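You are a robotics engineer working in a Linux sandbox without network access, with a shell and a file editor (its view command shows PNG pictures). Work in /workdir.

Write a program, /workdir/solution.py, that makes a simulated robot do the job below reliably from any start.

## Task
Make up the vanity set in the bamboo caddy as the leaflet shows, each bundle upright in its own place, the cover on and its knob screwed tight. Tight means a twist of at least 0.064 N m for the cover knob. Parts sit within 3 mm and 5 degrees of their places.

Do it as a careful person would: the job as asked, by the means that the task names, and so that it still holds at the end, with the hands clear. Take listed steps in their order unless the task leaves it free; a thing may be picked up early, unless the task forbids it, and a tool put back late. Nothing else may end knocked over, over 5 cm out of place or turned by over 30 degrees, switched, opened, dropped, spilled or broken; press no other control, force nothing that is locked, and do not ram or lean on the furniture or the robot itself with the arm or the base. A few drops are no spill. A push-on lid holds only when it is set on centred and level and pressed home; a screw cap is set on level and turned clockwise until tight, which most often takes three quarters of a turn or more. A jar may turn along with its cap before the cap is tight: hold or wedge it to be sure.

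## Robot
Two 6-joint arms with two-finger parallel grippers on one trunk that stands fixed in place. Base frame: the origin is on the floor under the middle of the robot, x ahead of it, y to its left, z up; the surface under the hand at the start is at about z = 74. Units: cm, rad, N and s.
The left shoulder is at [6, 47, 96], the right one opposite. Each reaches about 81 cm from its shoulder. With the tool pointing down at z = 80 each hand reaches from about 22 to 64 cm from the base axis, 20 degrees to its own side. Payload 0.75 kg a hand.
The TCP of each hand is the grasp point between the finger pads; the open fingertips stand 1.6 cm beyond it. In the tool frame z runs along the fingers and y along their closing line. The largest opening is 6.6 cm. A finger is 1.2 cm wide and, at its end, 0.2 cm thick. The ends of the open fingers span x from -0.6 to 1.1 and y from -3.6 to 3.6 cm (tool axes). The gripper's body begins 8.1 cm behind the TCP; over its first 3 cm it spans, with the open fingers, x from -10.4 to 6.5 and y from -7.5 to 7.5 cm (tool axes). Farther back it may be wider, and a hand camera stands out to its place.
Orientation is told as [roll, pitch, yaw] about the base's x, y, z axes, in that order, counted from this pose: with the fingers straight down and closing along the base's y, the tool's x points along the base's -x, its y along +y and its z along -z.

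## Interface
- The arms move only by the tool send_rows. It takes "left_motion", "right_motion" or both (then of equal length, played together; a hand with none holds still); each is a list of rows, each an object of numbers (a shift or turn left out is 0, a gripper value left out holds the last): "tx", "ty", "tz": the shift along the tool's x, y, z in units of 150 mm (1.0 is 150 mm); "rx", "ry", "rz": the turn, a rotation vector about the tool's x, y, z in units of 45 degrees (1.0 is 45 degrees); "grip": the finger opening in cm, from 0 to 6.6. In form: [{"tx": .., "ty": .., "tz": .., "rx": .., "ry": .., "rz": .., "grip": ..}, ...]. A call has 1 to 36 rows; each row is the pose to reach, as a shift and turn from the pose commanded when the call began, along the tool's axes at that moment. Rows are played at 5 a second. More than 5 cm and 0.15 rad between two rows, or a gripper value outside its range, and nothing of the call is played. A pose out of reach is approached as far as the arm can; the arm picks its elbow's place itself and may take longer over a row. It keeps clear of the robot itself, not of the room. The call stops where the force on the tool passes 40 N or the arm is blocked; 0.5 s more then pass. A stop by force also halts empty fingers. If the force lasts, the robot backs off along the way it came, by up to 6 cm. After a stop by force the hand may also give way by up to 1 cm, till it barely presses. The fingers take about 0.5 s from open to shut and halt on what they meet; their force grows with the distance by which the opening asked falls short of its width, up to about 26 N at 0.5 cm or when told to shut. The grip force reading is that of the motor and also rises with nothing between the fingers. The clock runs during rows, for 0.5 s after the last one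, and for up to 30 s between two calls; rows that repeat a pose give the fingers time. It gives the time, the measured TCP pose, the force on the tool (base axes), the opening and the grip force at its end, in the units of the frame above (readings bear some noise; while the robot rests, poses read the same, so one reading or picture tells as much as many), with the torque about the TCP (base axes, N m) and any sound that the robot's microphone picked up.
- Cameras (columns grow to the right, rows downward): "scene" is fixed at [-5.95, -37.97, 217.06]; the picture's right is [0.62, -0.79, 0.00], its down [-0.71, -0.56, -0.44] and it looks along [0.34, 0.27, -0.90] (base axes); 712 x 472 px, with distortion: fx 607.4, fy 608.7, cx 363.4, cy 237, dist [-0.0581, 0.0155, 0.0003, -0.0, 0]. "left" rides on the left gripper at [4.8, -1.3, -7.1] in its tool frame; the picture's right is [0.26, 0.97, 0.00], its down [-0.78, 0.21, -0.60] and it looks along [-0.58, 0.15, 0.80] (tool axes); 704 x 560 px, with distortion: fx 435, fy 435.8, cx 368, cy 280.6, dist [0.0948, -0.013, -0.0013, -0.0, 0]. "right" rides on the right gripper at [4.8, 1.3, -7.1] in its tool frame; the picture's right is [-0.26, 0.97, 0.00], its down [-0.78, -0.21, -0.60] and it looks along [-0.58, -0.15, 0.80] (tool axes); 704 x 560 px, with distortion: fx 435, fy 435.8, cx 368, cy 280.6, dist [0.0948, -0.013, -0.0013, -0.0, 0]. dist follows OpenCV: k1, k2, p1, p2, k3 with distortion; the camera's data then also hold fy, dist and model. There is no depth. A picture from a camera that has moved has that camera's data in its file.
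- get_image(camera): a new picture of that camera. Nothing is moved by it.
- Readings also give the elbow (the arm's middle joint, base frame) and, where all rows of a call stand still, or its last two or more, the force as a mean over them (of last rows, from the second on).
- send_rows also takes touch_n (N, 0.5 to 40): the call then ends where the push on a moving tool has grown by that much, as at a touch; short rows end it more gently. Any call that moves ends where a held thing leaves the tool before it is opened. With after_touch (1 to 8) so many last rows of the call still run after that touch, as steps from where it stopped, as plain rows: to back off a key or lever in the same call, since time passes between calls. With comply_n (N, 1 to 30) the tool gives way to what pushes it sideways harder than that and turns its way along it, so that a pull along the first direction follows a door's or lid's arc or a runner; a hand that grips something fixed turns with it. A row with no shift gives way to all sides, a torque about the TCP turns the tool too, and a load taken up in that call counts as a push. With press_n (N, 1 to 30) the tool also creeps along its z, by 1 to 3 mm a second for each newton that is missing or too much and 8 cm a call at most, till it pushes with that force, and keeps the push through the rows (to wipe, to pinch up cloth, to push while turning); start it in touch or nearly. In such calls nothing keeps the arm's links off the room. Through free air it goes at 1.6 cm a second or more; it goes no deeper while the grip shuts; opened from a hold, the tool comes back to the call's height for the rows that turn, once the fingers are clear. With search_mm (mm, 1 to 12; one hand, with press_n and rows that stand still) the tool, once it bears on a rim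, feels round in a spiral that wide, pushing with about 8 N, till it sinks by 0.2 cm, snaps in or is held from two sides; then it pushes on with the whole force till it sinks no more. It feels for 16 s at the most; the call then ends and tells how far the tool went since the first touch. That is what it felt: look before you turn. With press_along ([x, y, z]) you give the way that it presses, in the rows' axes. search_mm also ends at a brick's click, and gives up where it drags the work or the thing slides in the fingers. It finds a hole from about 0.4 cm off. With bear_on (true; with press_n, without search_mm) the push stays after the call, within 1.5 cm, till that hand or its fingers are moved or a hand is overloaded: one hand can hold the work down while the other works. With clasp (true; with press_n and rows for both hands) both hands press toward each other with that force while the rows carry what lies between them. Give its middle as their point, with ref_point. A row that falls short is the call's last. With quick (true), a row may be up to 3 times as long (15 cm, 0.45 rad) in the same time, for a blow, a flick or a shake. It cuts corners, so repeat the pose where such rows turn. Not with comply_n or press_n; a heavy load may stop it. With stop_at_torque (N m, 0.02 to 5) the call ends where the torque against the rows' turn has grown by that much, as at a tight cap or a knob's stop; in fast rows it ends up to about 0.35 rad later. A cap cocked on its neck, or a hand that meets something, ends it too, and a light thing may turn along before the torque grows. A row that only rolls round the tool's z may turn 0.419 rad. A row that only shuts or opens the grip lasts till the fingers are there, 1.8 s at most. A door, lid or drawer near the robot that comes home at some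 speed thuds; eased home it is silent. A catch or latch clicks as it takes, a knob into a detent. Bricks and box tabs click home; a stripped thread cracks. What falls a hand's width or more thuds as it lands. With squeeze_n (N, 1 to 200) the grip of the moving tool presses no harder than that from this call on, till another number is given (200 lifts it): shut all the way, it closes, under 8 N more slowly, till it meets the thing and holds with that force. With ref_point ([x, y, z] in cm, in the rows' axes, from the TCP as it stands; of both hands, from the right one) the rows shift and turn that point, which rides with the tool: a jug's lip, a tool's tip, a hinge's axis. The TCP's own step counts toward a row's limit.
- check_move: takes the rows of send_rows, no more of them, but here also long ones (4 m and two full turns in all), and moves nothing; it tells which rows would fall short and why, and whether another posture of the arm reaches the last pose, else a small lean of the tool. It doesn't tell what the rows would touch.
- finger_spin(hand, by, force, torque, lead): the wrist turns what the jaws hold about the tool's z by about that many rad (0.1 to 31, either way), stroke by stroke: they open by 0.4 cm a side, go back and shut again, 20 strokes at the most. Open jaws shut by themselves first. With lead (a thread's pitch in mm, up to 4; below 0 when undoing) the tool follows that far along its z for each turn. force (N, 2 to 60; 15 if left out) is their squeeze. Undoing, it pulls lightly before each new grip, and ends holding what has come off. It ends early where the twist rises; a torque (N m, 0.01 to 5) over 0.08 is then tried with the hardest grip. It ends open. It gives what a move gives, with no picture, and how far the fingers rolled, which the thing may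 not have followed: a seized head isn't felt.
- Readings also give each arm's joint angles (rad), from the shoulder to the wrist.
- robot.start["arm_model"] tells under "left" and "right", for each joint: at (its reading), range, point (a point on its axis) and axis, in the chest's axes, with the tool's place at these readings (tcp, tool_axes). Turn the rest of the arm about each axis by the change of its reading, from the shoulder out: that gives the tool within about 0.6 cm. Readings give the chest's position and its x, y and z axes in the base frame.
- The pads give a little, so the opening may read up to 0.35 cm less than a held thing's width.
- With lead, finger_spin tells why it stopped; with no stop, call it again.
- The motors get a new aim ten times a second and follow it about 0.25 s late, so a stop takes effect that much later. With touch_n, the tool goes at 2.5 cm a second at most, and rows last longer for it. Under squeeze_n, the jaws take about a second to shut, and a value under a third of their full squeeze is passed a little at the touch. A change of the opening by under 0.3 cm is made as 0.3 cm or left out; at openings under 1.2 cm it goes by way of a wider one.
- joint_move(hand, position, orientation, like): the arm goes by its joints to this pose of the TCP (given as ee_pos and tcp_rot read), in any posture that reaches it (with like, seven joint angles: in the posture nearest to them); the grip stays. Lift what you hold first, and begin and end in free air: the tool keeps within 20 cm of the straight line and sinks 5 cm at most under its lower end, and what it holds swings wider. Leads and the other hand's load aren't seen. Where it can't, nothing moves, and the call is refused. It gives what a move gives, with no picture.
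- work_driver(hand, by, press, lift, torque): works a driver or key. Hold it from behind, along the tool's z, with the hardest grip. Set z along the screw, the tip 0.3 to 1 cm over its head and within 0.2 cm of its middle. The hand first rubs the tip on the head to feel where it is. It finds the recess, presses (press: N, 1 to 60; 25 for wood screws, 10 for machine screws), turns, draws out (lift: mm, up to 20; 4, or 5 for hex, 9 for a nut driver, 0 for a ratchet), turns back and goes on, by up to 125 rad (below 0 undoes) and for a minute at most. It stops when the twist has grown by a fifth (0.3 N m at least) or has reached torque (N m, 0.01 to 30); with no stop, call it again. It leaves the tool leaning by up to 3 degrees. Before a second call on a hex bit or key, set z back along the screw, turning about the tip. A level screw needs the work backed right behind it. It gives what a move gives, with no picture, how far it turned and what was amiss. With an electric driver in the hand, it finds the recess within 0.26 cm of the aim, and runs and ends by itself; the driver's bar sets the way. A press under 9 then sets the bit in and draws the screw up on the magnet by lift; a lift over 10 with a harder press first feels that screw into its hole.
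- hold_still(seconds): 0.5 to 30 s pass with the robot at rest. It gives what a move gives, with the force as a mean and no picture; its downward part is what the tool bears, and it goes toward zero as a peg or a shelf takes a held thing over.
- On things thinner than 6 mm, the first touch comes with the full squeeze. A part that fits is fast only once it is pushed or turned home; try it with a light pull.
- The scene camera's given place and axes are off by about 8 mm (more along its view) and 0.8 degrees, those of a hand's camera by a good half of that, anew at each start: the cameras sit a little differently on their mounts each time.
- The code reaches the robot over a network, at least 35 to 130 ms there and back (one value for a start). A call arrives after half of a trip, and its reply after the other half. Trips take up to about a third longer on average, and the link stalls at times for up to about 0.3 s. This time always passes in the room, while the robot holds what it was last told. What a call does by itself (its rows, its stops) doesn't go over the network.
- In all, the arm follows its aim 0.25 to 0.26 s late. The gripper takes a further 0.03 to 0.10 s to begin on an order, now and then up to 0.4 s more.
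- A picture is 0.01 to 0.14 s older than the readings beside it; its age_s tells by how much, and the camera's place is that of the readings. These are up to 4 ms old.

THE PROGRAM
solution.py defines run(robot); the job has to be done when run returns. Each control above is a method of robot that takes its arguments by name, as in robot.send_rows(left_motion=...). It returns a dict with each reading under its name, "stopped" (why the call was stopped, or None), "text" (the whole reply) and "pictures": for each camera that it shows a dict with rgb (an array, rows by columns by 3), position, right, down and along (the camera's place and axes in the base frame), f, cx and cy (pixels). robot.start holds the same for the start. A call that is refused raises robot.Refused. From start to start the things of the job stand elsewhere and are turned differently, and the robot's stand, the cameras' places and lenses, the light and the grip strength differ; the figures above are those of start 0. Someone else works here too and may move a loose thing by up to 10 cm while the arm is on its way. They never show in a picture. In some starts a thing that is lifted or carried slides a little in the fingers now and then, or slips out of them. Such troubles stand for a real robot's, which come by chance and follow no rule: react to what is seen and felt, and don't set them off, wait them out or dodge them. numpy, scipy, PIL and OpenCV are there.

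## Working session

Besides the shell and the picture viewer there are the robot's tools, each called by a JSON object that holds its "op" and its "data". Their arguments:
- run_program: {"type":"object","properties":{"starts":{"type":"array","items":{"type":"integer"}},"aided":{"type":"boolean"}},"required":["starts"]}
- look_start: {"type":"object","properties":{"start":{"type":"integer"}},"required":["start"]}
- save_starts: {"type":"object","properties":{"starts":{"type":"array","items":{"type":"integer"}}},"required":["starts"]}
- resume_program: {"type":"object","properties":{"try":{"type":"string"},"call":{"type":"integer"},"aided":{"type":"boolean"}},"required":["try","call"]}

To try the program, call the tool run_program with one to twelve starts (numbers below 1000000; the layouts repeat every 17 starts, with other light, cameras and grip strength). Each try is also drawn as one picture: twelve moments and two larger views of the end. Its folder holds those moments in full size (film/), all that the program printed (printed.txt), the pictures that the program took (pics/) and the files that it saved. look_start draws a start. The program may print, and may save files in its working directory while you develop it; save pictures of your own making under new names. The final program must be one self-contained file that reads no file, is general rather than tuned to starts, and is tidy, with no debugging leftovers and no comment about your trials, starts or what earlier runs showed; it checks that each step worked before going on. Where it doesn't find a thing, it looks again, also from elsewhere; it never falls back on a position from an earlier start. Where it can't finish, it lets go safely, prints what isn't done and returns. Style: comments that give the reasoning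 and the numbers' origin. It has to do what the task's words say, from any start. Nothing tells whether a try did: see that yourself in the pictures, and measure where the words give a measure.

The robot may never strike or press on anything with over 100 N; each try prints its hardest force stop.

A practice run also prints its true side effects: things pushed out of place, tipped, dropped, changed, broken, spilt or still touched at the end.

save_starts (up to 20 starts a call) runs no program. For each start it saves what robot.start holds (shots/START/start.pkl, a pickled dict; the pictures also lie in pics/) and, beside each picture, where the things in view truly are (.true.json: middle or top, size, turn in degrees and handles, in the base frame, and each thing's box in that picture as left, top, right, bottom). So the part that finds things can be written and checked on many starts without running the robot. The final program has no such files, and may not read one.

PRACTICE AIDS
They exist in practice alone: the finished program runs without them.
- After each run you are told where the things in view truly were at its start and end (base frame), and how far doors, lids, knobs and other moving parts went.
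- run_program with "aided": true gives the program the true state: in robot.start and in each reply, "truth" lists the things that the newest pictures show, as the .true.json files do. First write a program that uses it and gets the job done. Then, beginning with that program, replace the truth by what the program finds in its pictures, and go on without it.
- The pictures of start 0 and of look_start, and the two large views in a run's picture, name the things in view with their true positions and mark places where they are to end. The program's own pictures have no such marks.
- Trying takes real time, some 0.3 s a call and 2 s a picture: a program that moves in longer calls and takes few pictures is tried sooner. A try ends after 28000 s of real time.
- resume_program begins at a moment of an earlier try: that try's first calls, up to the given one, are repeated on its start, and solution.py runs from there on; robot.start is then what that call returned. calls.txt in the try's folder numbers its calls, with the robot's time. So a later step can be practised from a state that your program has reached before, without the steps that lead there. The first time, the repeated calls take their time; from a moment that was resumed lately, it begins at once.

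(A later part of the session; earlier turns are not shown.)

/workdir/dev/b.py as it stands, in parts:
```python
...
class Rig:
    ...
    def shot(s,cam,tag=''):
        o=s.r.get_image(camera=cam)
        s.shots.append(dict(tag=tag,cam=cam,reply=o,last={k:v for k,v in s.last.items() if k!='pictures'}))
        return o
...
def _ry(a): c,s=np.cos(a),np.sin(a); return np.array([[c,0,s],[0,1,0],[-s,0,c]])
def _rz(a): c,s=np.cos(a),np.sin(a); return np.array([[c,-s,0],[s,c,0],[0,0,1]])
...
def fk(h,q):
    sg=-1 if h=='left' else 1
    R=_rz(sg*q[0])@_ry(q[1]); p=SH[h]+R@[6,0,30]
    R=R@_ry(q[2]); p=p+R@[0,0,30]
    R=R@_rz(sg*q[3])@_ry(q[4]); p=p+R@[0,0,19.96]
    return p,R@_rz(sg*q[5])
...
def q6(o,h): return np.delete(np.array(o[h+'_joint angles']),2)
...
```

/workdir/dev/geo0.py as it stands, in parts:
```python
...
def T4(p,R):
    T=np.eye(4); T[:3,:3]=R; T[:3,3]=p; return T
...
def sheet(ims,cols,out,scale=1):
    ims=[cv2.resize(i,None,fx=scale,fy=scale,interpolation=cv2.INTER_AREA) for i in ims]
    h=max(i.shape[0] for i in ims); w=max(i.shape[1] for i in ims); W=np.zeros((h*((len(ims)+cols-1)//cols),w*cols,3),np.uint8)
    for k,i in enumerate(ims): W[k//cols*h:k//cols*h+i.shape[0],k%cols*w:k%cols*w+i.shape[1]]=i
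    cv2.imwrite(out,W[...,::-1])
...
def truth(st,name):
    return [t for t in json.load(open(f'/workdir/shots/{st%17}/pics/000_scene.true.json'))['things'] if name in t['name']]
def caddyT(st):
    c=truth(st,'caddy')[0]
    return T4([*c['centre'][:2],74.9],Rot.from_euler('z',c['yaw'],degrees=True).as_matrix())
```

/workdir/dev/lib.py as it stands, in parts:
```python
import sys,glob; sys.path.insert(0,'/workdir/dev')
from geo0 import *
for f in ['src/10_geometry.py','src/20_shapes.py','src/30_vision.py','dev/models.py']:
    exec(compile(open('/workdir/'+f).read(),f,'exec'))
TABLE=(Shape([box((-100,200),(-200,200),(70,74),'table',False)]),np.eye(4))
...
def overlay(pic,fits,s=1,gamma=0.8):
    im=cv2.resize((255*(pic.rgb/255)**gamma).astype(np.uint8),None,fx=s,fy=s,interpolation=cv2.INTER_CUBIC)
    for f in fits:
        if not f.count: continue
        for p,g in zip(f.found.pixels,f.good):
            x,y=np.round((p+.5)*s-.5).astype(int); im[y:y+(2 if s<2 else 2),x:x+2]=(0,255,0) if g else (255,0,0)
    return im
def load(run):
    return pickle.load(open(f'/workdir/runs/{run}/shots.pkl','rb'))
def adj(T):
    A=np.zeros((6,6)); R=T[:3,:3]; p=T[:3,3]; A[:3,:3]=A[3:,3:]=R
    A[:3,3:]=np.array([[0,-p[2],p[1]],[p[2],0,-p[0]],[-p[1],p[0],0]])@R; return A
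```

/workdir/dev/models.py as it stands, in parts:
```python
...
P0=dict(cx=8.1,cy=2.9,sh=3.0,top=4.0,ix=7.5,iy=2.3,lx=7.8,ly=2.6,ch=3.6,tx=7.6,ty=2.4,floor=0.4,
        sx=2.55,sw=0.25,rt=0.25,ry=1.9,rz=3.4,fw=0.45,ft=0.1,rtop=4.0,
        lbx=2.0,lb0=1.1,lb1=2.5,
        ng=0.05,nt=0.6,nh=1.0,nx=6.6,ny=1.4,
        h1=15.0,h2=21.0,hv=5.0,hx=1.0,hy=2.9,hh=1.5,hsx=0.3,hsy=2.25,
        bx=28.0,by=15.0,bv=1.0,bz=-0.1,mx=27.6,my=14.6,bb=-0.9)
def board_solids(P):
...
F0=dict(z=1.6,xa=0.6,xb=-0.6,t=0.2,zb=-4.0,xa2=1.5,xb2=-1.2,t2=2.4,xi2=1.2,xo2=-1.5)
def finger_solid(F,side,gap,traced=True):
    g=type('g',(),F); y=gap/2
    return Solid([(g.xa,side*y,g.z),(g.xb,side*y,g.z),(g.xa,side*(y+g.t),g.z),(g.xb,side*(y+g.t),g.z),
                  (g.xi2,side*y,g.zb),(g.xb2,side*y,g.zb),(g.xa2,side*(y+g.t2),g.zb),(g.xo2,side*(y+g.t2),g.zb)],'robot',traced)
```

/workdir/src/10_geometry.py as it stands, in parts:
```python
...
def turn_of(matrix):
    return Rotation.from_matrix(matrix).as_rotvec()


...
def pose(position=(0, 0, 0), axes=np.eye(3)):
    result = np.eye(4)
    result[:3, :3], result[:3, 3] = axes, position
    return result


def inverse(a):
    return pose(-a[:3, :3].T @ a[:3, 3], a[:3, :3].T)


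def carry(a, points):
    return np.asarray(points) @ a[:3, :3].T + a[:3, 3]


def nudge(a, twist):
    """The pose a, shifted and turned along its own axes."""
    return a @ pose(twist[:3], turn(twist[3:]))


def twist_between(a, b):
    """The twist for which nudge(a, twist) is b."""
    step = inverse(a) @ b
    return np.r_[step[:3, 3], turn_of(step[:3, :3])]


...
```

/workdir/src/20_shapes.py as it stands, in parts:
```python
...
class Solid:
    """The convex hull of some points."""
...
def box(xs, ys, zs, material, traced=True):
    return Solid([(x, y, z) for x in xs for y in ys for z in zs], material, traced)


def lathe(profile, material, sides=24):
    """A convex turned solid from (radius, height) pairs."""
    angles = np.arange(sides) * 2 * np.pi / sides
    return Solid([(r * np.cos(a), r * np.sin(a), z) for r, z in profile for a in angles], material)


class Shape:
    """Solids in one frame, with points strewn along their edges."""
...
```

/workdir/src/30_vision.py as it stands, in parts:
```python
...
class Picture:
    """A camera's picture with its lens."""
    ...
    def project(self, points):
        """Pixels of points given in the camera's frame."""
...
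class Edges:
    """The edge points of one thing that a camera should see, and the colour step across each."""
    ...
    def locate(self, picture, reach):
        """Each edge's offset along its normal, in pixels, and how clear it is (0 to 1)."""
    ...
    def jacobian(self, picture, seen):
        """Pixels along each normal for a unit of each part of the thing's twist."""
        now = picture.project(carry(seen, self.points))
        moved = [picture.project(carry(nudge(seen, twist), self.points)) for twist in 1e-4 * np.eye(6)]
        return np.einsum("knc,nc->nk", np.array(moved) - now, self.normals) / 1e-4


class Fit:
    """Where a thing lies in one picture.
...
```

View /tmp/a1.png

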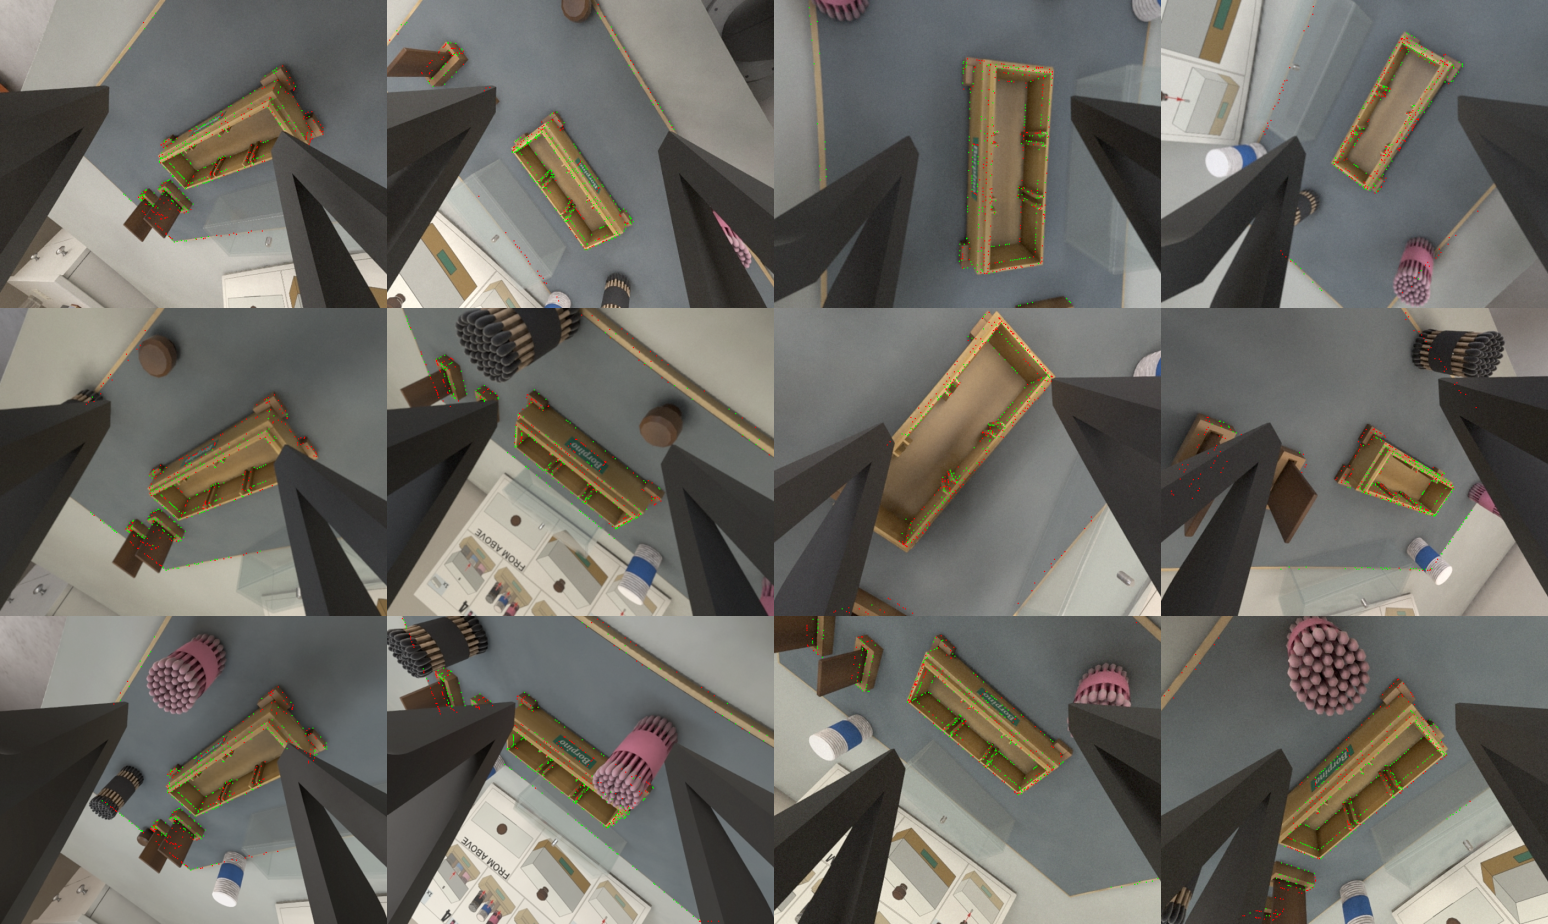

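```bash
cd /workdir && cat >> dev/lib.py <<'EOF'
def nominal(h):
    s=1 if h=='right' else -1
    R=Rotation.from_matrix(np.array([[-.2575*s,.966,0],[-.7755,-.2066*s,-.5965],[-.577,-.154*s,.802]]).T).as_matrix()
    return T4([4.8,1.25*s,-7.1],R)
def shape_jac(pic,seen,e,shape,corners_fn,P,keys):
    """pixels along normals per unit of each shape parameter"""
    def px(V):
        a,b=V[shape.ends[e.index,0]],V[shape.ends[e.index,1]]
        return pic.project(carry(seen,a+(b-a)*shape.share[e.index]))
    p0=px(shape.corners)
    return np.array([((px(V)-p0)*e.normals).sum(1)/1e-3 for V in corners_fn]).T
def perturbed(fn,P,keys):
    return [np.vstack([s.points for s in fn({**P,k:P[k]+1e-3})]) for k in keys]
EOF
cat > /tmp/an.py <<'EOF'
import sys; sys.path.insert(0,'/workdir/dev')
from lib import *
rng=np.random.default_rng(0); F=dict(F0); F.update(zb=-2.0,xa2=1.0,t2=1.6,xb2=-1.0,xi2=1.0,xo2=-1.0)
keys=['xa','t','xa2','xb2','t2','xi2']
data=[]
for st in (3,4,7):
    for s in load(f'004_start{st}'):
        if s['tag']=='grip': h=s['cam']; data.append(((st,h),s['last'][h+'_finger_gap'],Picture(s['reply']['pictures'][h])))
cams=sorted({d[0] for d in data}); M={c:np.eye(4) for c in cams}   # pose of the fingers in the nominal tool frame
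def fs(F,gap): 
    F=dict(F); F['xb']=-F['xa']; return [finger_solid(F,a,gap) for a in (-1,1)]
BG=(Shape([box((-200,200),(-200,200),(30,34),'table',False)]),np.eye(4))
C=np.diag(np.array([.3,.3,.3,.008,.008,.008])**2)
for c,gap,pic in data:
    if gap>6.4:
        f=Fit(pic,nominal(c[1]),Shape(fs(F,gap),0.1),np.eye(4),[BG],C*2,rng); M[c]=nudge(np.eye(4),f.twist); print(c,f.twist,f.support)
for it,(reach,sc) in enumerate([(25,12),(25,8),(15,5),(10,3),(6,2),(4,1),(3,.7),(3,.5),(3,.5)]):
    n=len(keys)+6*len(cams); H=np.eye(n)*1e-3; b=np.zeros(n); ims=[];rs=[]
    for c,gap,pic in data:
        sh=Shape(fs(F,gap),0.1); cam=nominal(c[1]); e=Edges(pic,cam,sh,M[c],[BG]); seen=inverse(cam)@M[c]
        off,cl=e.locate(pic,reach); ok=(e.height>.5)&(e.points[:,2]>-1.9); w=ok*cl**2/(1+(off/sc)**2)**2
        J=np.zeros((len(e),n)); J[:,:len(keys)]=shape_jac(pic,seen,e,sh,perturbed(lambda F:fs(F,gap),F,keys),F,keys)
        k=len(keys)+6*cams.index(c); J[:,k:k+6]=e.jacobian(pic,seen)
        H+=J.T@(w[:,None]*J); b+=J.T@(w*off); rs+=list(off[ok])
        f=type('f',(),dict(count=1,found=e,good=ok&(abs(off)<.7))); ims.append(overlay(pic,[f]))
    for i,c in enumerate(cams):
        k=len(keys)+6*i; Ci=np.linalg.inv(C); H[k:k+6,k:k+6]+=Ci; b[k:k+6]-=Ci@twist_between(np.eye(4),M[c])
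    d=np.linalg.solve(H,b)
    for i,k in enumerate(keys): F[k]+=d[i]
    for i,c in enumerate(cams): M[c]=nudge(M[c],d[len(keys)+6*i:][:6])
    print(it,np.median(np.abs(rs)).round(2),{k:round(float(F[k]),3) for k in keys})
for c in cams: print(c,twist_between(np.eye(4),M[c]))
print(np.sqrt(np.diag(np.linalg.inv(H)))[:12])
pickle.dump((F,M),open('/workdir/dev/fingers.pkl','wb'))
sheet([ims[i] for i in (0,4,6,7,10,13)],3,'/tmp/a1.png',0.7)
EOF
python3 /tmp/an.py
```

```text
(3, 'left') [ 0.359 -0.285 -0.493 -0.007  0.01   0.013] 0.28619528619528617
(3, 'right') [-0.252  0.446 -0.118  0.003 -0.001 -0.002] 0.2902208201892745
(4, 'left') [ 0.221 -0.212 -0.757 -0.01   0.001  0.004] 0.27044025157232704
(4, 'right') [ 0.81  -0.147 -0.033  0.01  -0.001 -0.007] 0.3564954682779456
(7, 'left') [ 0.225  0.181  0.165 -0.017 -0.001  0.009] 0.25139664804469275
(7, 'right') [ 0.377  0.212 -0.596  0.014  0.001 -0.012] 0.2939297124600639
0 3.38 {'xa': 0.503, 't': 0.158, 'xa2': 1.211, 'xb2': -0.996, 't2': 1.674, 'xi2': 0.81}
1 1.04 {'xa': 0.505, 't': 0.111, 'xa2': 1.273, 'xb2': -0.998, 't2': 1.585, 'xi2': 0.649}
2 0.68 {'xa': 0.514, 't': 0.064, 'xa2': 1.235, 'xb2': -1.018, 't2': 1.634, 'xi2': 0.411}
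3 0.61 {'xa': 0.521, 't': 0.031, 'xa2': 1.197, 'xb2': -1.032, 't2': 1.694, 'xi2': -0.351}
4 0.52 {'xa': 0.523, 't': 0.021, 'xa2': 1.18, 'xb2': -1.037, 't2': 1.726, 'xi2': -0.81}
5 0.45 {'xa': 0.524, 't': 0.018, 'xa2': 1.18, 'xb2': -1.028, 't2': 1.75, 'xi2': -0.952}
6 0.4 {'xa': 0.523, 't': 0.016, 'xa2': 1.181, 'xb2': -1.028, 't2': 1.76, 'xi2': -1.02}
7 0.38 {'xa': 0.523, 't': 0.014, 'xa2': 1.186, 'xb2': -1.027, 't2': 1.76, 'xi2': -1.011}
8 0.36 {'xa': 0.522, 't': 0.012, 'xa2': 1.188, 'xb2': -1.028, 't2': 1.758, 'xi2': -1.005}
(3, 'left') [ 0.389 -0.263 -0.48   0.001 -0.001  0.01 ]
(3, 'right') [-0.197  0.406 -0.034  0.002  0.005 -0.003]
(4, 'left') [ 0.29  -0.166 -0.682 -0.005 -0.006  0.003]
(4, 'right') [ 0.93  -0.201  0.041  0.005 -0.005  0.001]
(7, 'left') [ 0.276  0.229  0.217  0.002 -0.     0.003]
(7, 'right') [ 0.399  0.2   -0.569  0.01   0.002 -0.007]
[0.003 0.004 0.013 0.016 0.01  0.045 0.006 0.003 0.011 0.001 0.003 0.001]
```

View /tmp/a1.png

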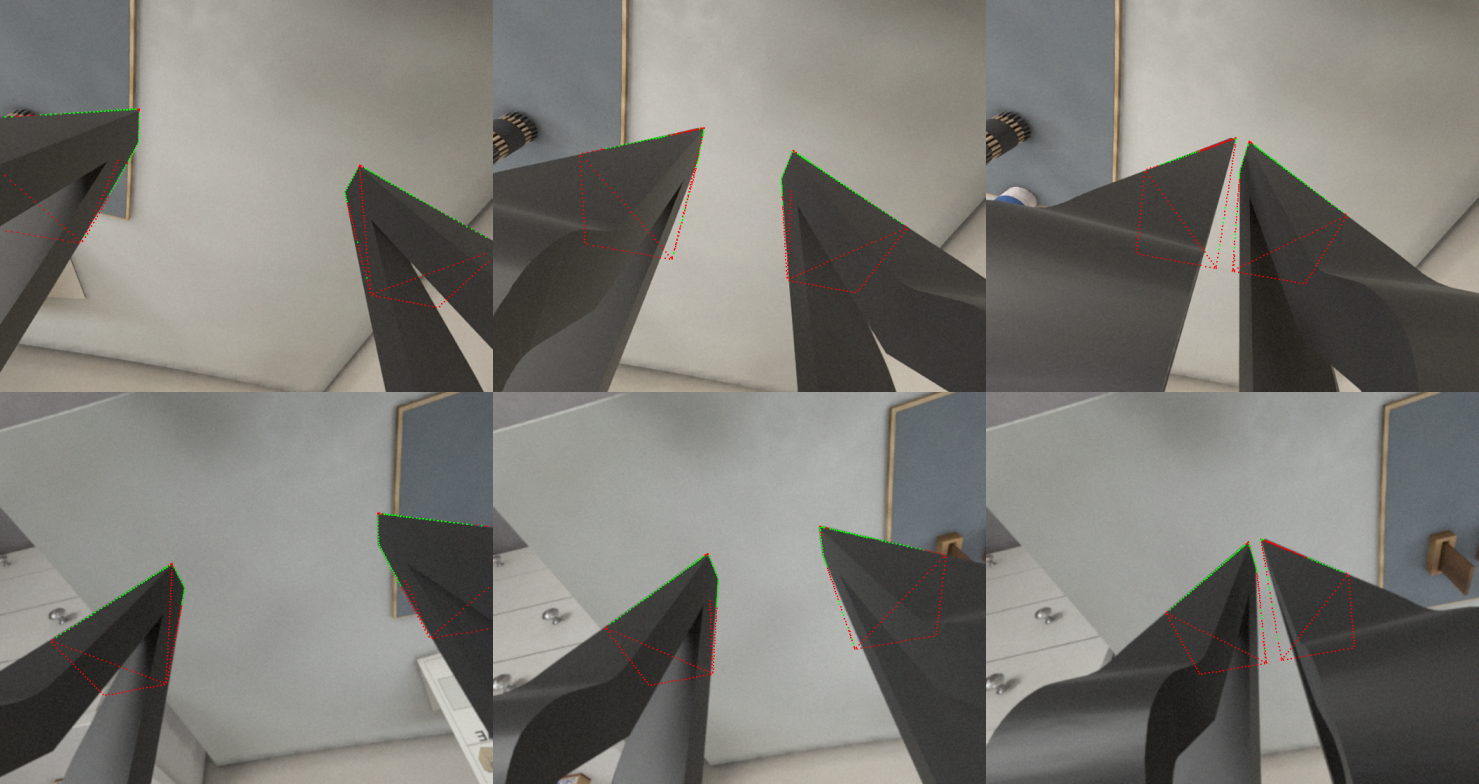

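```bash
cd /workdir && python3 - <<'EOF'
s=open('dev/models.py').read()
s=s[:s.index('F0=dict')]+'''F0=dict(z=1.6,xa=0.8,xb=-0.25,y0=0.0,t=0.1,zb=-2.0,xa2=1.45,xb2=-0.9,t2=1.75,xi2=1.3,yi2=0.15,xo2=-0.9)
def finger_solid(F,side,gap,traced=True):
    g=type('g',(),F); y=gap/2
    return Solid([(g.xa,side*(y+g.y0),g.z),(g.xb,side*(y+g.y0),g.z),(g.xa,side*(y+g.t),g.z),(g.xb,side*(y+g.t),g.z),
                  (g.xi2,side*(y+g.yi2),g.zb),(g.xb2,side*(y+g.yi2),g.zb),(g.xa2,side*(y+g.t2),g.zb),(g.xo2,side*(y+g.t2),g.zb)],'robot',traced)
'''
open('dev/models.py','w').write(s)
s=open('/tmp/an.py').read()
s=s.replace("F=dict(F0); F.update(zb=-2.0,xa2=1.0,t2=1.6,xb2=-1.0,xi2=1.0,xo2=-1.0)","F=dict(F0); M0=pickle.load(open('/workdir/dev/fingers.pkl','rb'))[1]")
s=s.replace("keys=['xa','t','xa2','xb2','t2','xi2']","keys=['xa','y0','t','xa2','xb2','t2','xi2','yi2']")
s=s.replace("F['xb']=-F['xa']","F['xb']=0.5-F['xa']")
s=s.replace("f=Fit(pic,nominal(c[1]),Shape(fs(F,gap),0.1),np.eye(4),[BG],C*2,rng); M[c]=nudge(np.eye(4),f.twist); print(c,f.twist,f.support)","M[c]=nudge(M0[c],np.array([-.25,0,0,0,0,0]))")
s=s.replace("(25,12),(25,8),(15,5),","(12,8),(12,5),").replace("(3,.5),(3,.5)","(3,.7),(3,.7),(3,.5),(3,.5)").replace("'/workdir/dev/fingers.pkl','wb'","'/workdir/dev/fingers2.pkl','wb'")
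s=s.replace("sheet([ims[i] for i in (0,4,6,7,10,13)],3,'/tmp/a1.png',0.7)","sheet([ims[i][130:430,100:620] for i in (0,4,6,7,10,13)],3,'/tmp/a1.png',1)")
open('/tmp/an.py','w').write(s)
EOF
python3 /tmp/an.py; cp /tmp/an.py dev/fit_fingers.py
```

```text
0 1.3 {'xa': 0.774, 'y0': 0.007, 't': 0.06, 'xa2': 1.464, 'xb2': -1.284, 't2': 1.768, 'xi2': 1.456, 'yi2': 0.267}
1 0.37 {'xa': 0.776, 'y0': 0.011, 't': 0.037, 'xa2': 1.435, 'xb2': -1.435, 't2': 1.768, 'xi2': 1.194, 'yi2': 0.313}
2 0.29 {'xa': 0.777, 'y0': 0.009, 't': 0.03, 'xa2': 1.422, 'xb2': -1.48, 't2': 1.775, 'xi2': 1.039, 'yi2': 0.326}
3 0.28 {'xa': 0.777, 'y0': 0.008, 't': 0.027, 'xa2': 1.41, 'xb2': -1.512, 't2': 1.777, 'xi2': 1.074, 'yi2': 0.334}
4 0.27 {'xa': 0.777, 'y0': 0.006, 't': 0.025, 'xa2': 1.416, 'xb2': -1.517, 't2': 1.779, 'xi2': 1.11, 'yi2': 0.337}
5 0.26 {'xa': 0.777, 'y0': 0.004, 't': 0.024, 'xa2': 1.422, 'xb2': -1.518, 't2': 1.781, 'xi2': 1.124, 'yi2': 0.338}
6 0.25 {'xa': 0.776, 'y0': 0.003, 't': 0.023, 'xa2': 1.423, 'xb2': -1.522, 't2': 1.781, 'xi2': 1.129, 'yi2': 0.34}
7 0.24 {'xa': 0.776, 'y0': 0.003, 't': 0.021, 'xa2': 1.423, 'xb2': -1.525, 't2': 1.781, 'xi2': 1.131, 'yi2': 0.341}
8 0.24 {'xa': 0.776, 'y0': 0.002, 't': 0.02, 'xa2': 1.429, 'xb2': -1.522, 't2': 1.78, 'xi2': 1.134, 'yi2': 0.341}
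9 0.23 {'xa': 0.775, 'y0': 0.002, 't': 0.018, 'xa2': 1.431, 'xb2': -1.523, 't2': 1.778, 'xi2': 1.135, 'yi2': 0.341}
(3, 'left') [ 0.13  -0.254 -0.471  0.002 -0.001  0.011]
(3, 'right') [-0.457  0.401 -0.022  0.002  0.005 -0.002]
(4, 'left') [ 0.034 -0.159 -0.683 -0.005 -0.007  0.003]
(4, 'right') [ 0.673 -0.213  0.055  0.004 -0.006  0.001]
(7, 'left') [ 0.03   0.241  0.19  -0.    -0.003  0.004]
(7, 'right') [ 0.142  0.192 -0.565  0.011  0.001 -0.007]
[0.002 0.002 0.005 0.013 0.017 0.01  0.038 0.003 0.006 0.002 0.009 0.001]
```

View /tmp/a1.png

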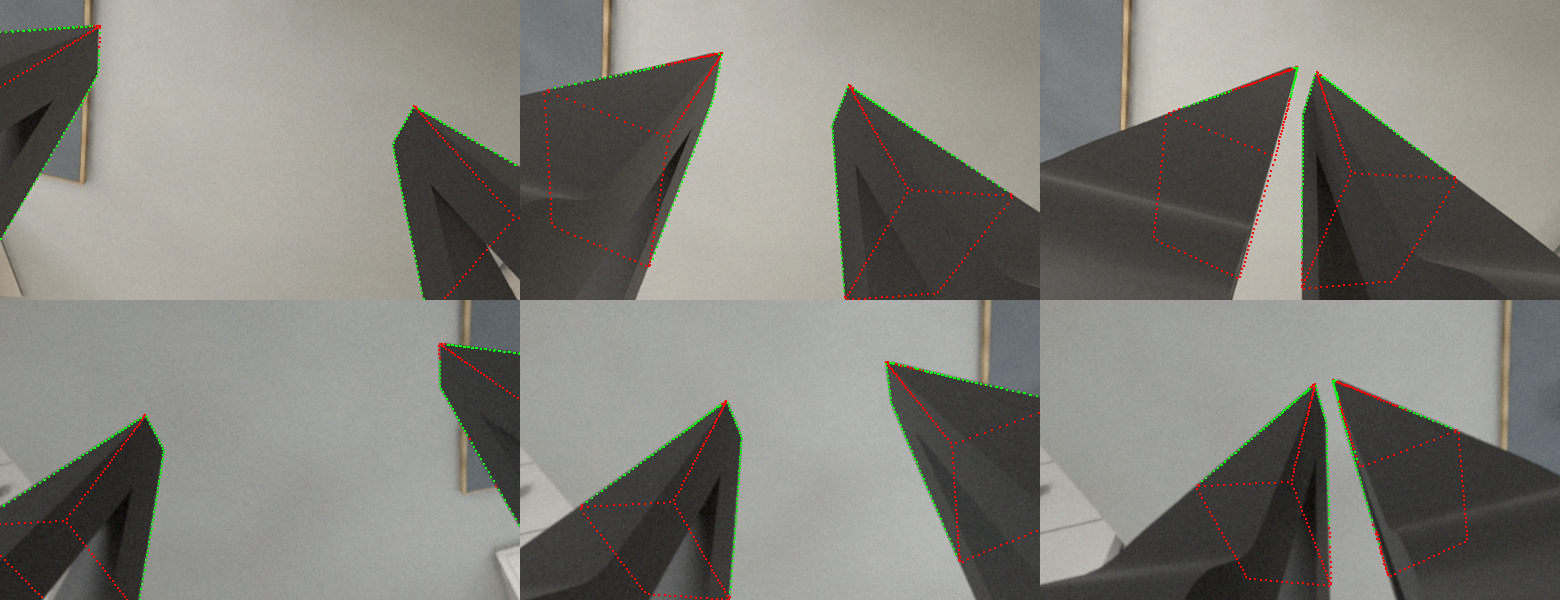

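```bash
cd /workdir && cat >> dev/models.py <<'EOF'
FF=dict(F0,xa=0.775,xb=-0.275,y0=0.0,t=0.03,xa2=1.43,xb2=-1.52,t2=1.78,xi2=1.13,yi2=0.34,xo2=-1.5)
def hand_block(gap,m=0.06):
    S=[]
    for s in (-1,1):
        y=gap/2
        S.append(Solid([(x,s*(y+t),1.6+m) for x in (0.78+m,-0.28-m) for t in (-m,0.1+m)]+[(x,s*(y+t),-5.6) for x,t in ((1.5,0.68-m),(-2.8-m,0.68-m),(2.1+m,3.55+m),(-2.8,3.55))],'robot',False))
        S.append(box((-2.8,2.0),(s*(y+0.5),s*(y+5.5)),(-8.1,-2.9),'robot',False))
    return Shape(S)
EOF
cat > dev/fit_board.py <<'EOF'
import sys; sys.path.insert(0,'/workdir/dev')
from lib import *
rng=np.random.default_rng(0); M=pickle.load(open('/workdir/dev/fingers2.pkl','rb'))[1]
try: P,CAM=pickle.load(open('/workdir/dev/board.pkl','rb')); P={**P0,**P}
except Exception: P,CAM=dict(P0),{}
fixed=['cx','bb','bx']; keys=[k for k in P if k not in fixed]
div=Shape([box((-.2,.2),(-2.15,2.15),(0.3,6.9),'walnut',False)]); cyl=Shape([lathe([(1.95,0),(1.95,7.6)],'black',10)]); HB=hand_block(6.6)
data=[]
for st in (3,4,7):
    To=caddyT(st); occ=[(div,To@pose((u,5,0))) for u in (15,21)]+[(cyl,pose((*t['centre'][:2],t['foot_top_z'][0]))) for n in('bundle','stack') for t in truth(st,n)]
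    for i,s in enumerate(load(f'004_start{st}')):
        if s['tag']=='cal': h=s['cam']; data.append((st,i,h,q6(s['last'],h),s['reply']['pictures'][h],To,occ))
for it,(reach,sc) in enumerate(eval(sys.argv[1])):
    B=Shape(board_solids(P)); V=perturbed(board_solids,P,keys); n=len(keys); H=np.eye(n)*30; b=np.zeros(n); sup=[]; keep=[]
    for st,i,h,q,pd,To,occ in data:
        pic=Picture(pd); mount=inverse(M[st,h])@nominal(h); tool0=T4(*fk(h,q))
        if (st,i) not in CAM or (it==0 and len(sys.argv)>2):
            A=adj(inverse(To)@tool0); C=A@np.diag(np.array([.6,.6,.6,.055,.055,.055])**2)@A.T
            f=max([Fit(pic,tool0@mount,B,To,[TABLE,(HB,tool0)],C,rng) for _ in range(2)],key=lambda f:f.support*f.count)
            CAM[st,i]=To@inverse(nudge(To,f.twist))@tool0@mount
        cam=CAM[st,i]; e=Edges(pic,cam,B,To,[TABLE,(HB,cam@inverse(mount))]+occ,most=1200); seen=inverse(cam)@To
        off,cl=e.locate(pic,reach); Jc=e.jacobian(pic,seen); d=np.zeros(6)
        for _ in range(4):
            w=cl**2/(1+((off-Jc@d)/sc)**2)**2; Hc=Jc.T@(w[:,None]*Jc)+np.eye(6); d=np.linalg.solve(Hc,Jc.T@(w*off))
        good=(abs(off-Jc@d)<1.2)&(cl>.4); sup.append(good.mean())
        Js=shape_jac(pic,seen,e,B,V,P,keys); Hx=Jc.T@(w[:,None]*Js); G=np.linalg.solve(Hc,Hx)
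        if good.mean()>0.45: H+=Js.T@(w[:,None]*Js)-Hx.T@G; b+=Js.T@(w*off)-Hx.T@d
        keep.append((st,i,To,d,G))
    dp=np.linalg.solve(H,b)
    for k,x in zip(keys,dp): P[k]+=x
    for st,i,To,d,G in keep: CAM[st,i]=To@inverse(nudge(To,d-G@dp))@CAM[st,i]
    print(it,np.percentile(sup,[0,5,25,50,75]).round(2),np.abs(dp).max().round(3))
print({k:round(float(v),3) for k,v in P.items()})
pickle.dump((P,CAM),open('/workdir/dev/board.pkl','wb'))
EOF
time python3 dev/fit_board.py "[(6,3),(6,3),(5,2),(5,2),(4,1.5),(4,1.5),(3,1),(3,1)]"
cat > /tmp/an.py <<'EOF'
import sys; sys.path.insert(0,'/workdir/dev')
from lib import *
P,CAM=pickle.load(open('/workdir/dev/board.pkl','rb')); M=pickle.load(open('/workdir/dev/fingers2.pkl','rb'))[1]
B=Shape(board_solids(P),0.1); ims=[]; rng=np.random.default_rng(0)
for st,i in eval(sys.argv[1]):
    s=load(f'004_start{st}')[i]; h=s['cam']; pic=Picture(s['reply']['pictures'][h]); cam=CAM[st,i]; To=caddyT(st)
    oth=[TABLE,(hand_block(6.6),cam@inverse(nominal(h))@M[st,h])]
    e=Edges(pic,cam,B,To,oth,most=3000); off,cl=e.locate(pic,3)
    f=type('f',(),dict(count=1,found=e,good=(cl>.4)&(abs(off)<.8)))
    c=pic.project(carry(inverse(cam)@To,[0,0,2])).astype(int); x0,y0=np.clip(c-[180,200],0,[704-360,560-400])
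    ims+=[overlay(pic,[f],2)[2*y0:2*y0+800,2*x0:2*x0+720]]
sheet(ims,2,'/tmp/a1.png',1)
EOF
cp /tmp/an.py dev/show_board.py; python3 /tmp/an.py "[(3,35),(7,44)]"
```

```text
0 [0.38 0.45 0.54 0.63 0.67] 0.139
1 [0.32 0.48 0.67 0.75 0.8 ] 0.132
2 [0.37 0.61 0.75 0.79 0.85] 0.132
3 [0.41 0.68 0.76 0.81 0.86] 0.138
4 [0.57 0.69 0.77 0.82 0.87] 0.019
5 [0.61 0.69 0.77 0.81 0.87] 0.009
6 [0.62 0.7  0.78 0.82 0.87] 0.006
7 [0.63 0.71 0.78 0.82 0.87] 0.003
{'cx': 8.1, 'cy': 2.907, 'sh': 3.13, 'top': 3.976, 'ix': 7.398, 'iy': 2.191, 'lx': 7.751, 'ly': 2.541, 'ch': 3.756, 'tx': 7.579, 'ty': 2.378, 'floor': 0.612, 'sx': 2.502, 'sw': 0.24, 'rt': 0.31, 'ry': 1.799, 'rz': 3.594, 'fw': 0.411, 'ft': 0.159, 'rtop': 3.976, 'lbx': 2.494, 'lb0': 1.244, 'lb1': 2.66, 'ng': 0.079, 'nt': 0.577, 'nh': 0.931, 'nx': 6.773, 'ny': 1.579, 'h1': 15.016, 'h2': 21.022, 'hv': 5.003, 'hx': 1.106, 'hy': 2.806, 'hh': 1.486, 'hsx': 0.406, 'hsy': 2.374, 'bx': 28.0, 'by': 14.997, 'bv': 1.001, 'bz': -0.192, 'mx': 27.596, 'my': 14.589, 'bb': -0.9}
real	2m4.936s
user	3m1.797s
sys	0m1.920s
```

View /tmp/a1.png

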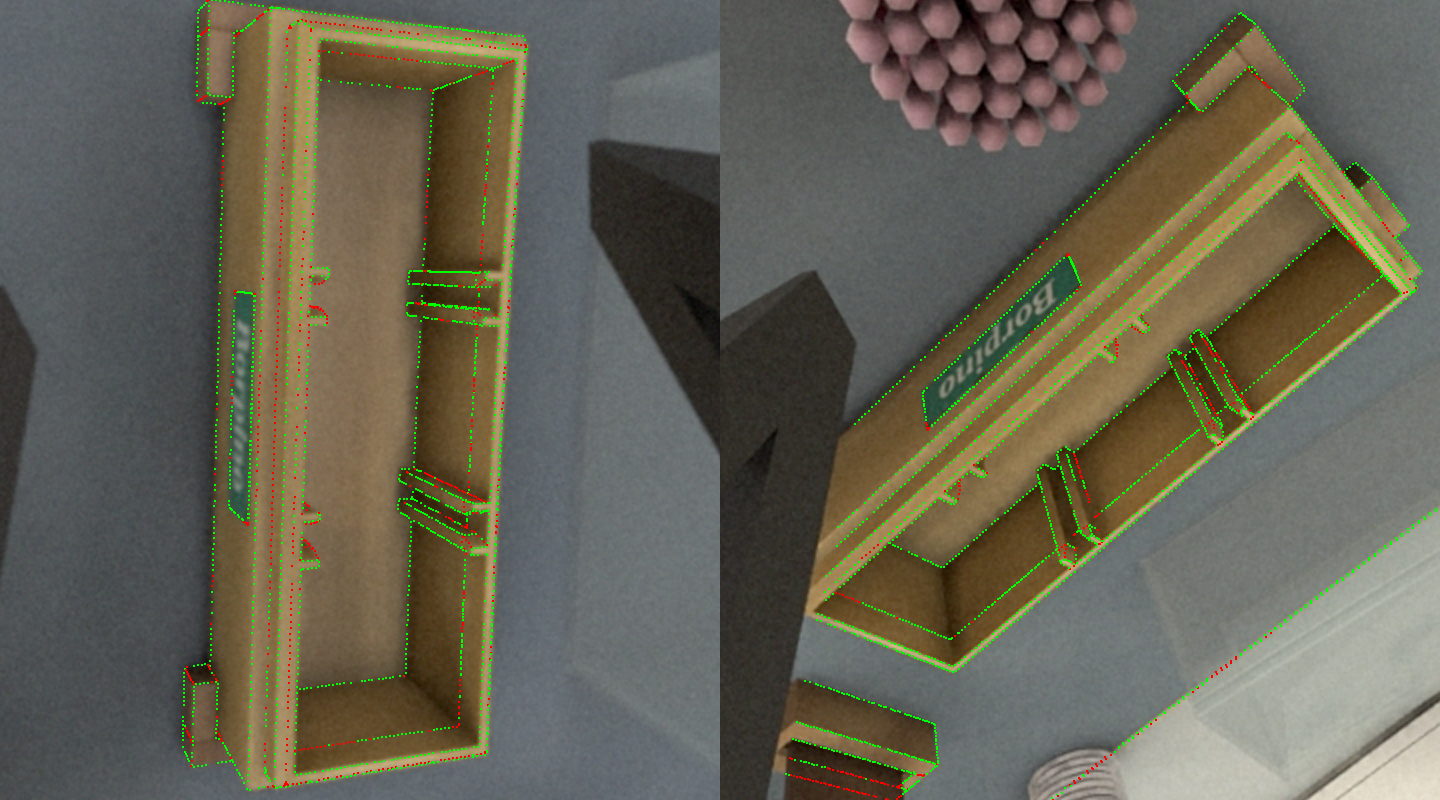

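```bash
cd /workdir
cat > /tmp/an.py <<'EOF'
import sys; sys.path.insert(0,'/workdir/dev')
from lib import *
from scipy.optimize import least_squares
P,CAM=pickle.load(open('/workdir/dev/board.pkl','rb')); M=pickle.load(open('/workdir/dev/fingers2.pkl','rb'))[1]
D={}
for st in (3,4,7):
    S=load(f'004_start{st}'); prev={}
    for i,s in enumerate(S):
        if s['tag']!='cal': continue
        h=s['cam']; q=q6(s['last'],h); T=CAM[st,i]@inverse(nominal(h))@M[st,h]
        D.setdefault((st,h),[]).append((q,T,np.sign(q-prev.get(h,q)))); prev[h]=q
pickle.dump(D,open('/workdir/dev/armdata.pkl','wb'))
for k in [(4,'right'),(3,'left')]:
    print(k); h=k[1]
    for q,T,sg in D[k][:16]:
        p,R=fk(h,q); print(q.round(2),(T[:3,3]-p).round(2),np.degrees(turn_of(T[:3,:3]@R.T)).round(1),(T[:3,3]-19.96*T[:3,2]-p+19.96*R[:,2]).round(2))
EOF
python3 /tmp/an.py
```

```text
(4, 'right')
[ 1.19  0.27  1.8  -0.39  1.03  0.5 ] [0.64 0.71 0.36] [-4.4 -6.5  8.1] [-1.64  1.03 -0.63]
[0.83 0.49 1.4  0.29 1.07 1.14] [-0.22  0.08 -1.04] [-5.9 -6.1  7. ] [-1.64  2.09 -0.47]
[ 0.98  0.45  1.48 -0.63  1.14 -1.08] [0.52 1.24 1.1 ] [-6.2 -5.3  6.7] [-1.43  1.64 -0.39]
[0.58 0.71 1.23 0.7  1.09 1.04] [-1.    0.3  -1.61] [-6.4 -5.2  7.1] [-1.22  2.54 -0.18]
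[ 0.65  0.69  1.11  0.07  1.58 -0.37] [ 0.39 -0.2  -0.24] [-5.9 -4.1  6.3] [-1.32  2.21 -0.27]
[ 0.53  0.64  1.23  0.32  1.56 -0.47] [-0.07 -0.39 -0.83] [-5.7 -3.6  6.8] [-1.07  2.32 -0.22]
[ 0.9   0.56  1.3  -0.45  1.25 -1.19] [0.64 0.84 0.86] [-6.3 -4.9  6.4] [-1.39  1.85 -0.36]
[0.92 0.59 1.34 0.09 0.98 1.3 ] [-0.06  0.33 -0.69] [-5.7 -6.5  7.2] [-1.77  1.96 -0.59]
[ 0.89  0.44  1.44 -0.43  1.06 -1.29] [0.49 0.83 0.63] [-6.4 -5.1  6.6] [-1.26  1.72 -0.37]
[ 1.12  0.25  1.95 -0.49  0.55  1.92] [-0.29  1.14 -0.07] [-5.  -6.8  8.4] [-1.53  1.34 -0.64]
[ 0.89  0.64  1.26 -0.39  1.26 -0.9 ] [0.69 0.6  0.71] [-6.  -4.8  6.8] [-1.43  1.7  -0.39]
[ 0.81  0.61  1.36 -0.1   1.16 -0.73] [0.46 0.19 0.02] [-5.6 -4.7  7.5] [-1.41  1.81 -0.37]
[ 0.23  0.46  1.62  0.64  1.37 -0.75] [-1.04 -0.25 -1.32] [-5.5 -2.5  8.1] [-0.44  2.3  -0.13]
[0.64 0.82 0.89 0.51 1.49 0.94] [-0.44  0.11 -1.51] [-6.2 -5.   5.7] [-1.43  2.66 -0.34]
[ 1.01  0.41  1.53 -0.2   1.22  0.55] [0.62 0.35 0.08] [-5.3 -6.   7.3] [-1.74  1.59 -0.61]
[0.92 0.93 0.64 0.02 1.67 1.4 ] [ 0.16  0.23 -0.35] [-5.6 -6.   4.5] [-2.09  2.18 -0.53]
(3, 'left')
[ 1.18  0.53  1.39 -0.36  0.88  1.98] [ 0.14  0.69 -0.01] [-1.6  3.3  3.9] [0.87 0.68 0.29]
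[ 0.73  0.44  1.54  0.39  1.1  -0.45] [0.12 0.23 0.53] [-2.1  3.1  3.5] [0.72 1.12 0.1 ]
[0.83 0.52 1.26 0.4  1.21 1.23] [-0.01  0.21  0.72] [-1.9  3.4  2.6] [0.69 0.96 0.25]
[0.71 0.77 0.98 0.63 1.38 1.23] [0.18 0.21 0.96] [-1.9  3.4  2.2] [0.76 1.   0.22]
[ 0.82  0.55  1.41  0.14  1.2  -0.38] [-0.08  0.3   0.34] [-1.9  2.8  3.6] [0.76 1.1  0.15]
[ 0.5   0.34  1.83  0.62  0.96 -0.82] [0.36 0.12 0.53] [-2.6  2.8  3.8] [ 0.56  1.08 -0.05]
[ 1.21  0.32  1.86 -0.42  0.67  1.28] [ 0.14  0.69 -0.01] [-1.5  2.8  4.8] [0.73 0.62 0.21]
[ 0.76  0.33  1.7   0.31  1.07 -0.09] [-0.07  0.13  0.43] [-1.9  2.9  3.6] [0.57 0.97 0.1 ]
[1.08 0.57 1.15 0.12 1.07 1.67] [0.   0.47 0.38] [-1.4  3.8  2.9] [0.87 0.88 0.27]
[ 1.22  0.72  0.96 -0.14  1.54  0.82] [-0.26  0.58  0.29] [-1.1  2.9  3.1] [0.86 0.88 0.42]
[ 1.04  0.4   1.72 -0.    0.74  0.71] [0.08 0.45 0.17] [-1.5  3.1  4.2] [0.74 0.78 0.17]
[ 0.72  0.91  0.7   0.3   1.73 -0.4 ] [-0.01  0.43  0.62] [-1.8  2.9  2.3] [0.83 1.31 0.19]
[0.79 0.85 0.8  0.52 1.32 1.26] [0.07 0.28 0.87] [-1.8  3.7  2.1] [0.81 0.99 0.26]
[ 1.05  0.5   1.55 -0.02  0.88  0.55] [-0.07  0.49  0.18] [-1.4  3.1  4.1] [0.72 0.83 0.2 ]
[0.82 0.82 0.9  0.2  1.65 0.16] [-0.15  0.27  0.52] [-1.6  2.8  2.7] [0.77 1.1  0.21]
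[1.04 0.56 1.3  0.07 1.18 0.85] [-0.2   0.34  0.32] [-1.4  3.2  3.5] [0.73 0.84 0.23]
```

```bash
cd /workdir && cat > dev/fit_arm.py <<'EOF'
import sys; sys.path.insert(0,'/workdir/dev')
from lib import *
from scipy.optimize import least_squares
D=pickle.load(open('/workdir/dev/armdata.pkl','rb'))
def grav(h,q):
    # rough gravity torques (kg cm): upper arm, forearm, hand
    def U(q):
        sg=-1 if h=='left' else 1
        R=_rz(sg*q[0])@_ry(q[1]); e=R@[6,0,30]; u=0.8*(R@[2,0,20])[2]
        R=R@_ry(q[2]); w=e+R@[0,0,30]; u+=0.75*(e+R@[0,0,17])[2]
        R=R@_rz(sg*q[3])@_ry(q[4]); u+=0.7*(w+R@[0,0,8])[2]
        R=R@_rz(sg*q[5]); u+=0.1*(w+R@[-7,0,10])[2]
        return u
    return np.array([-(U(q+1e-4*e)-U(q))/1e-4 for e in np.eye(6)])
from b import _rz,_ry
def run(terms,verbose=False):
    out=[]
    for k,L in D.items():
        h=k[1]; G=[grav(h,q) for q,_,_ in L]
        def res(x):
            r=[]
            for (q,T,sg),g in zip(L,G):
                dq=x[:6].copy()
                if 'g' in terms: dq+=x[6:12]*g/[30,60,30,4,6,1]
                if 's' in terms: dq+=x[12:18]*np.tanh(g/[1,2,1,.3,.3,.1])
                if 'd' in terms: dq+=x[18:24]*sg
                if 'k' in terms: dq+=x[24:30]*(q-[.8,.5,1.3,0,1.2,0])
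                Tm=T4(*fk(h,q+dq))
                if 't' in terms: Tm=nudge(Tm,x[30:36]*[10,10,10,1,1,1])
                Tm=nudge(T4([45,0,75],np.eye(3)),x[36:42]*[10,10,10,1,1,1]*([1,1,1,1,1,1] if 'b' in terms else [1,1,0,0,0,1]))@T4([-45,0,-75],np.eye(3))@Tm
                r.append(np.r_[T[:3,3]-Tm[:3,3],15*turn_of(T[:3,:3]@Tm[:3,:3].T)])
            return np.r_[np.ravel(r),x*np.r_[[.5]*6,[2]*24,[3]*6,[3]*6]]
        s=least_squares(res,np.zeros(42),loss='soft_l1',f_scale=0.1); r=s.fun[:-42].reshape(-1,6)
        out.append(np.r_[r.std(0)[:3]*10,np.degrees(r.std(0)[3:]/15)])
        if verbose: print(k,(s.x*1000).round().astype(int).reshape(-1,6).tolist(),out[-1].round(2))
    print(terms,'mm/deg',np.mean(out,0).round(2))
for t in sys.argv[1:]: run(t.strip('V'),'V' in t)
EOF
export OMP_NUM_THREADS=1 OPENBLAS_NUM_THREADS=1; python3 dev/fit_arm.py oV t g tg tgb tgs tgd tgk tgsdkbV
```

```text
(3, 'left') [[-22, -1, -7, 59, 14, 31], [0, 0, 0, 0, 0, 0], [0, 0, 0, 0, 0, 0], [0, 0, 0, 0, 0, 0], [0, 0, 0, 0, 0, 0], [0, 0, 0, 0, 0, 0], [-17, 25, 0, 0, 0, -7]] [0.69 0.66 0.82 0.11 0.16 0.09]
(3, 'right') [[7, -4, 6, 1, -32, -53], [0, 0, 0, 0, 0, 0], [0, 0, 0, 0, 0, 0], [0, 0, 0, 0, 0, 0], [0, 0, 0, 0, 0, 0], [0, 0, 0, 0, 0, 0], [-28, -32, 0, 0, 0, -9]] [0.72 1.02 0.49 0.08 0.05 0.05]
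(4, 'left') [[13, 9, -8, -55, 29, -27], [0, 0, 0, 0, 0, 0], [0, 0, 0, 0, 0, 0], [0, 0, 0, 0, 0, 0], [0, 0, 0, 0, 0, 0], [0, 0, 0, 0, 0, 0], [12, -15, 0, 0, 0, -1]] [0.7  0.6  0.56 0.08 0.08 0.05]
(4, 'right') [[44, 4, 6, -136, 5, -40], [0, 0, 0, 0, 0, 0], [0, 0, 0, 0, 0, 0], [0, 0, 0, 0, 0, 0], [0, 0, 0, 0, 0, 0], [0, 0, 0, 0, 0, 0], [28, 45, 0, 0, 0, -3]] [0.91 1.06 1.27 0.26 0.21 0.09]
(7, 'left') [[-13, -1, 3, 20, 21, -36], [0, 0, 0, 0, 0, 0], [0, 0, 0, 0, 0, 0], [0, 0, 0, 0, 0, 0], [0, 0, 0, 0, 0, 0], [0, 0, 0, 0, 0, 0], [2, -2, 0, 0, 0, 0]] [0.73 0.84 0.61 0.12 0.13 0.07]
(7, 'right') [[36, 4, 0, -87, -15, 42], [0, 0, 0, 0, 0, 0], [0, 0, 0, 0, 0, 0], [0, 0, 0, 0, 0, 0], [0, 0, 0, 0, 0, 0], [0, 0, 0, 0, 0, 0], [-4, -4, 0, 0, 0, -1]] [0.63 0.94 0.44 0.16 0.13 0.08]
o mm/deg [0.73 0.85 0.7  0.14 0.13 0.07]
t mm/deg [0.36 0.38 0.55 0.11 0.09 0.07]
g mm/deg [0.67 0.81 0.62 0.13 0.15 0.09]
tg mm/deg [0.34 0.4  0.51 0.08 0.08 0.06]
tgb mm/deg [0.27 0.27 0.3  0.06 0.07 0.06]
tgs mm/deg [0.34 0.39 0.51 0.08 0.09 0.06]
tgd mm/deg [0.32 0.38 0.48 0.09 0.08 0.06]
tgk mm/deg [0.35 0.35 0.5  0.08 0.08 0.06]
(3, 'left') [[-19, 5, -13, 54, 18, 33], [0, -6, 8, -3, 1, 3], [0, 0, -1, 1, 0, -1], [0, 0, 0, 0, 0, 1], [-1, 7, 2, -2, 3, 0], [13, -1, -2, -1, -2, -1], [-1, 3, -2, -8, 3, -6]] [0.26 0.25 0.31 0.06 0.06 0.06]
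(3, 'right') [[8, -9, 12, 0, -32, -52], [0, 4, -5, -4, 3, 1], [0, -1, 1, -1, 0, -1], [0, 0, 0, 0, 0, 0], [2, -4, -2, -7, 1, 1], [15, 3, 2, 1, 0, -1], [-18, -19, 4, 4, 0, -11]] [0.23 0.3  0.22 0.07 0.05 0.05]
(4, 'left') [[11, 0, -10, -52, 29, -25], [0, 7, 0, -1, 1, -2], [0, 0, -1, 0, 0, 0], [0, 0, 0, 0, -1, 0], [0, -2, 4, 0, 3, 0], [9, -1, 6, 0, -2, 1], [13, -14, -2, 4, -2, -5]] [0.27 0.18 0.23 0.06 0.06 0.04]
(4, 'right') [[39, 2, 3, -127, 8, -38], [0, 8, -6, -4, 2, -9], [0, 0, 0, 1, 1, 1], [0, 0, 0, 0, 1, 0], [-4, -6, 4, 2, 6, 1], [12, 2, -6, 0, -7, -1], [27, 37, -3, -9, -11, 4]] [0.29 0.24 0.37 0.06 0.09 0.07]
(7, 'left') [[-14, 12, 9, 23, 25, -35], [0, -11, -8, -2, -9, -1], [0, 1, 1, 1, 0, 1], [0, 0, 0, 0, 0, 0], [0, 10, 1, 1, -3, 0], [12, 0, 3, -1, -3, 1], [10, -11, 2, 1, -3, -3]] [0.27 0.24 0.27 0.06 0.06 0.04]
(7, 'right') [[36, 3, -6, -86, -14, 41], [0, 0, 6, 0, 3, 0], [0, 0, 0, 1, 0, -1], [0, 0, 0, 0, 0, 0], [0, 1, 0, -1, 2, 0], [13, 1, 5, 2, -2, 1], [2, 2, -5, -1, 0, 0]] [0.2  0.24 0.25 0.06 0.07 0.04]
tgsdkb mm/deg [0.26 0.24 0.27 0.06 0.06 0.05]
```

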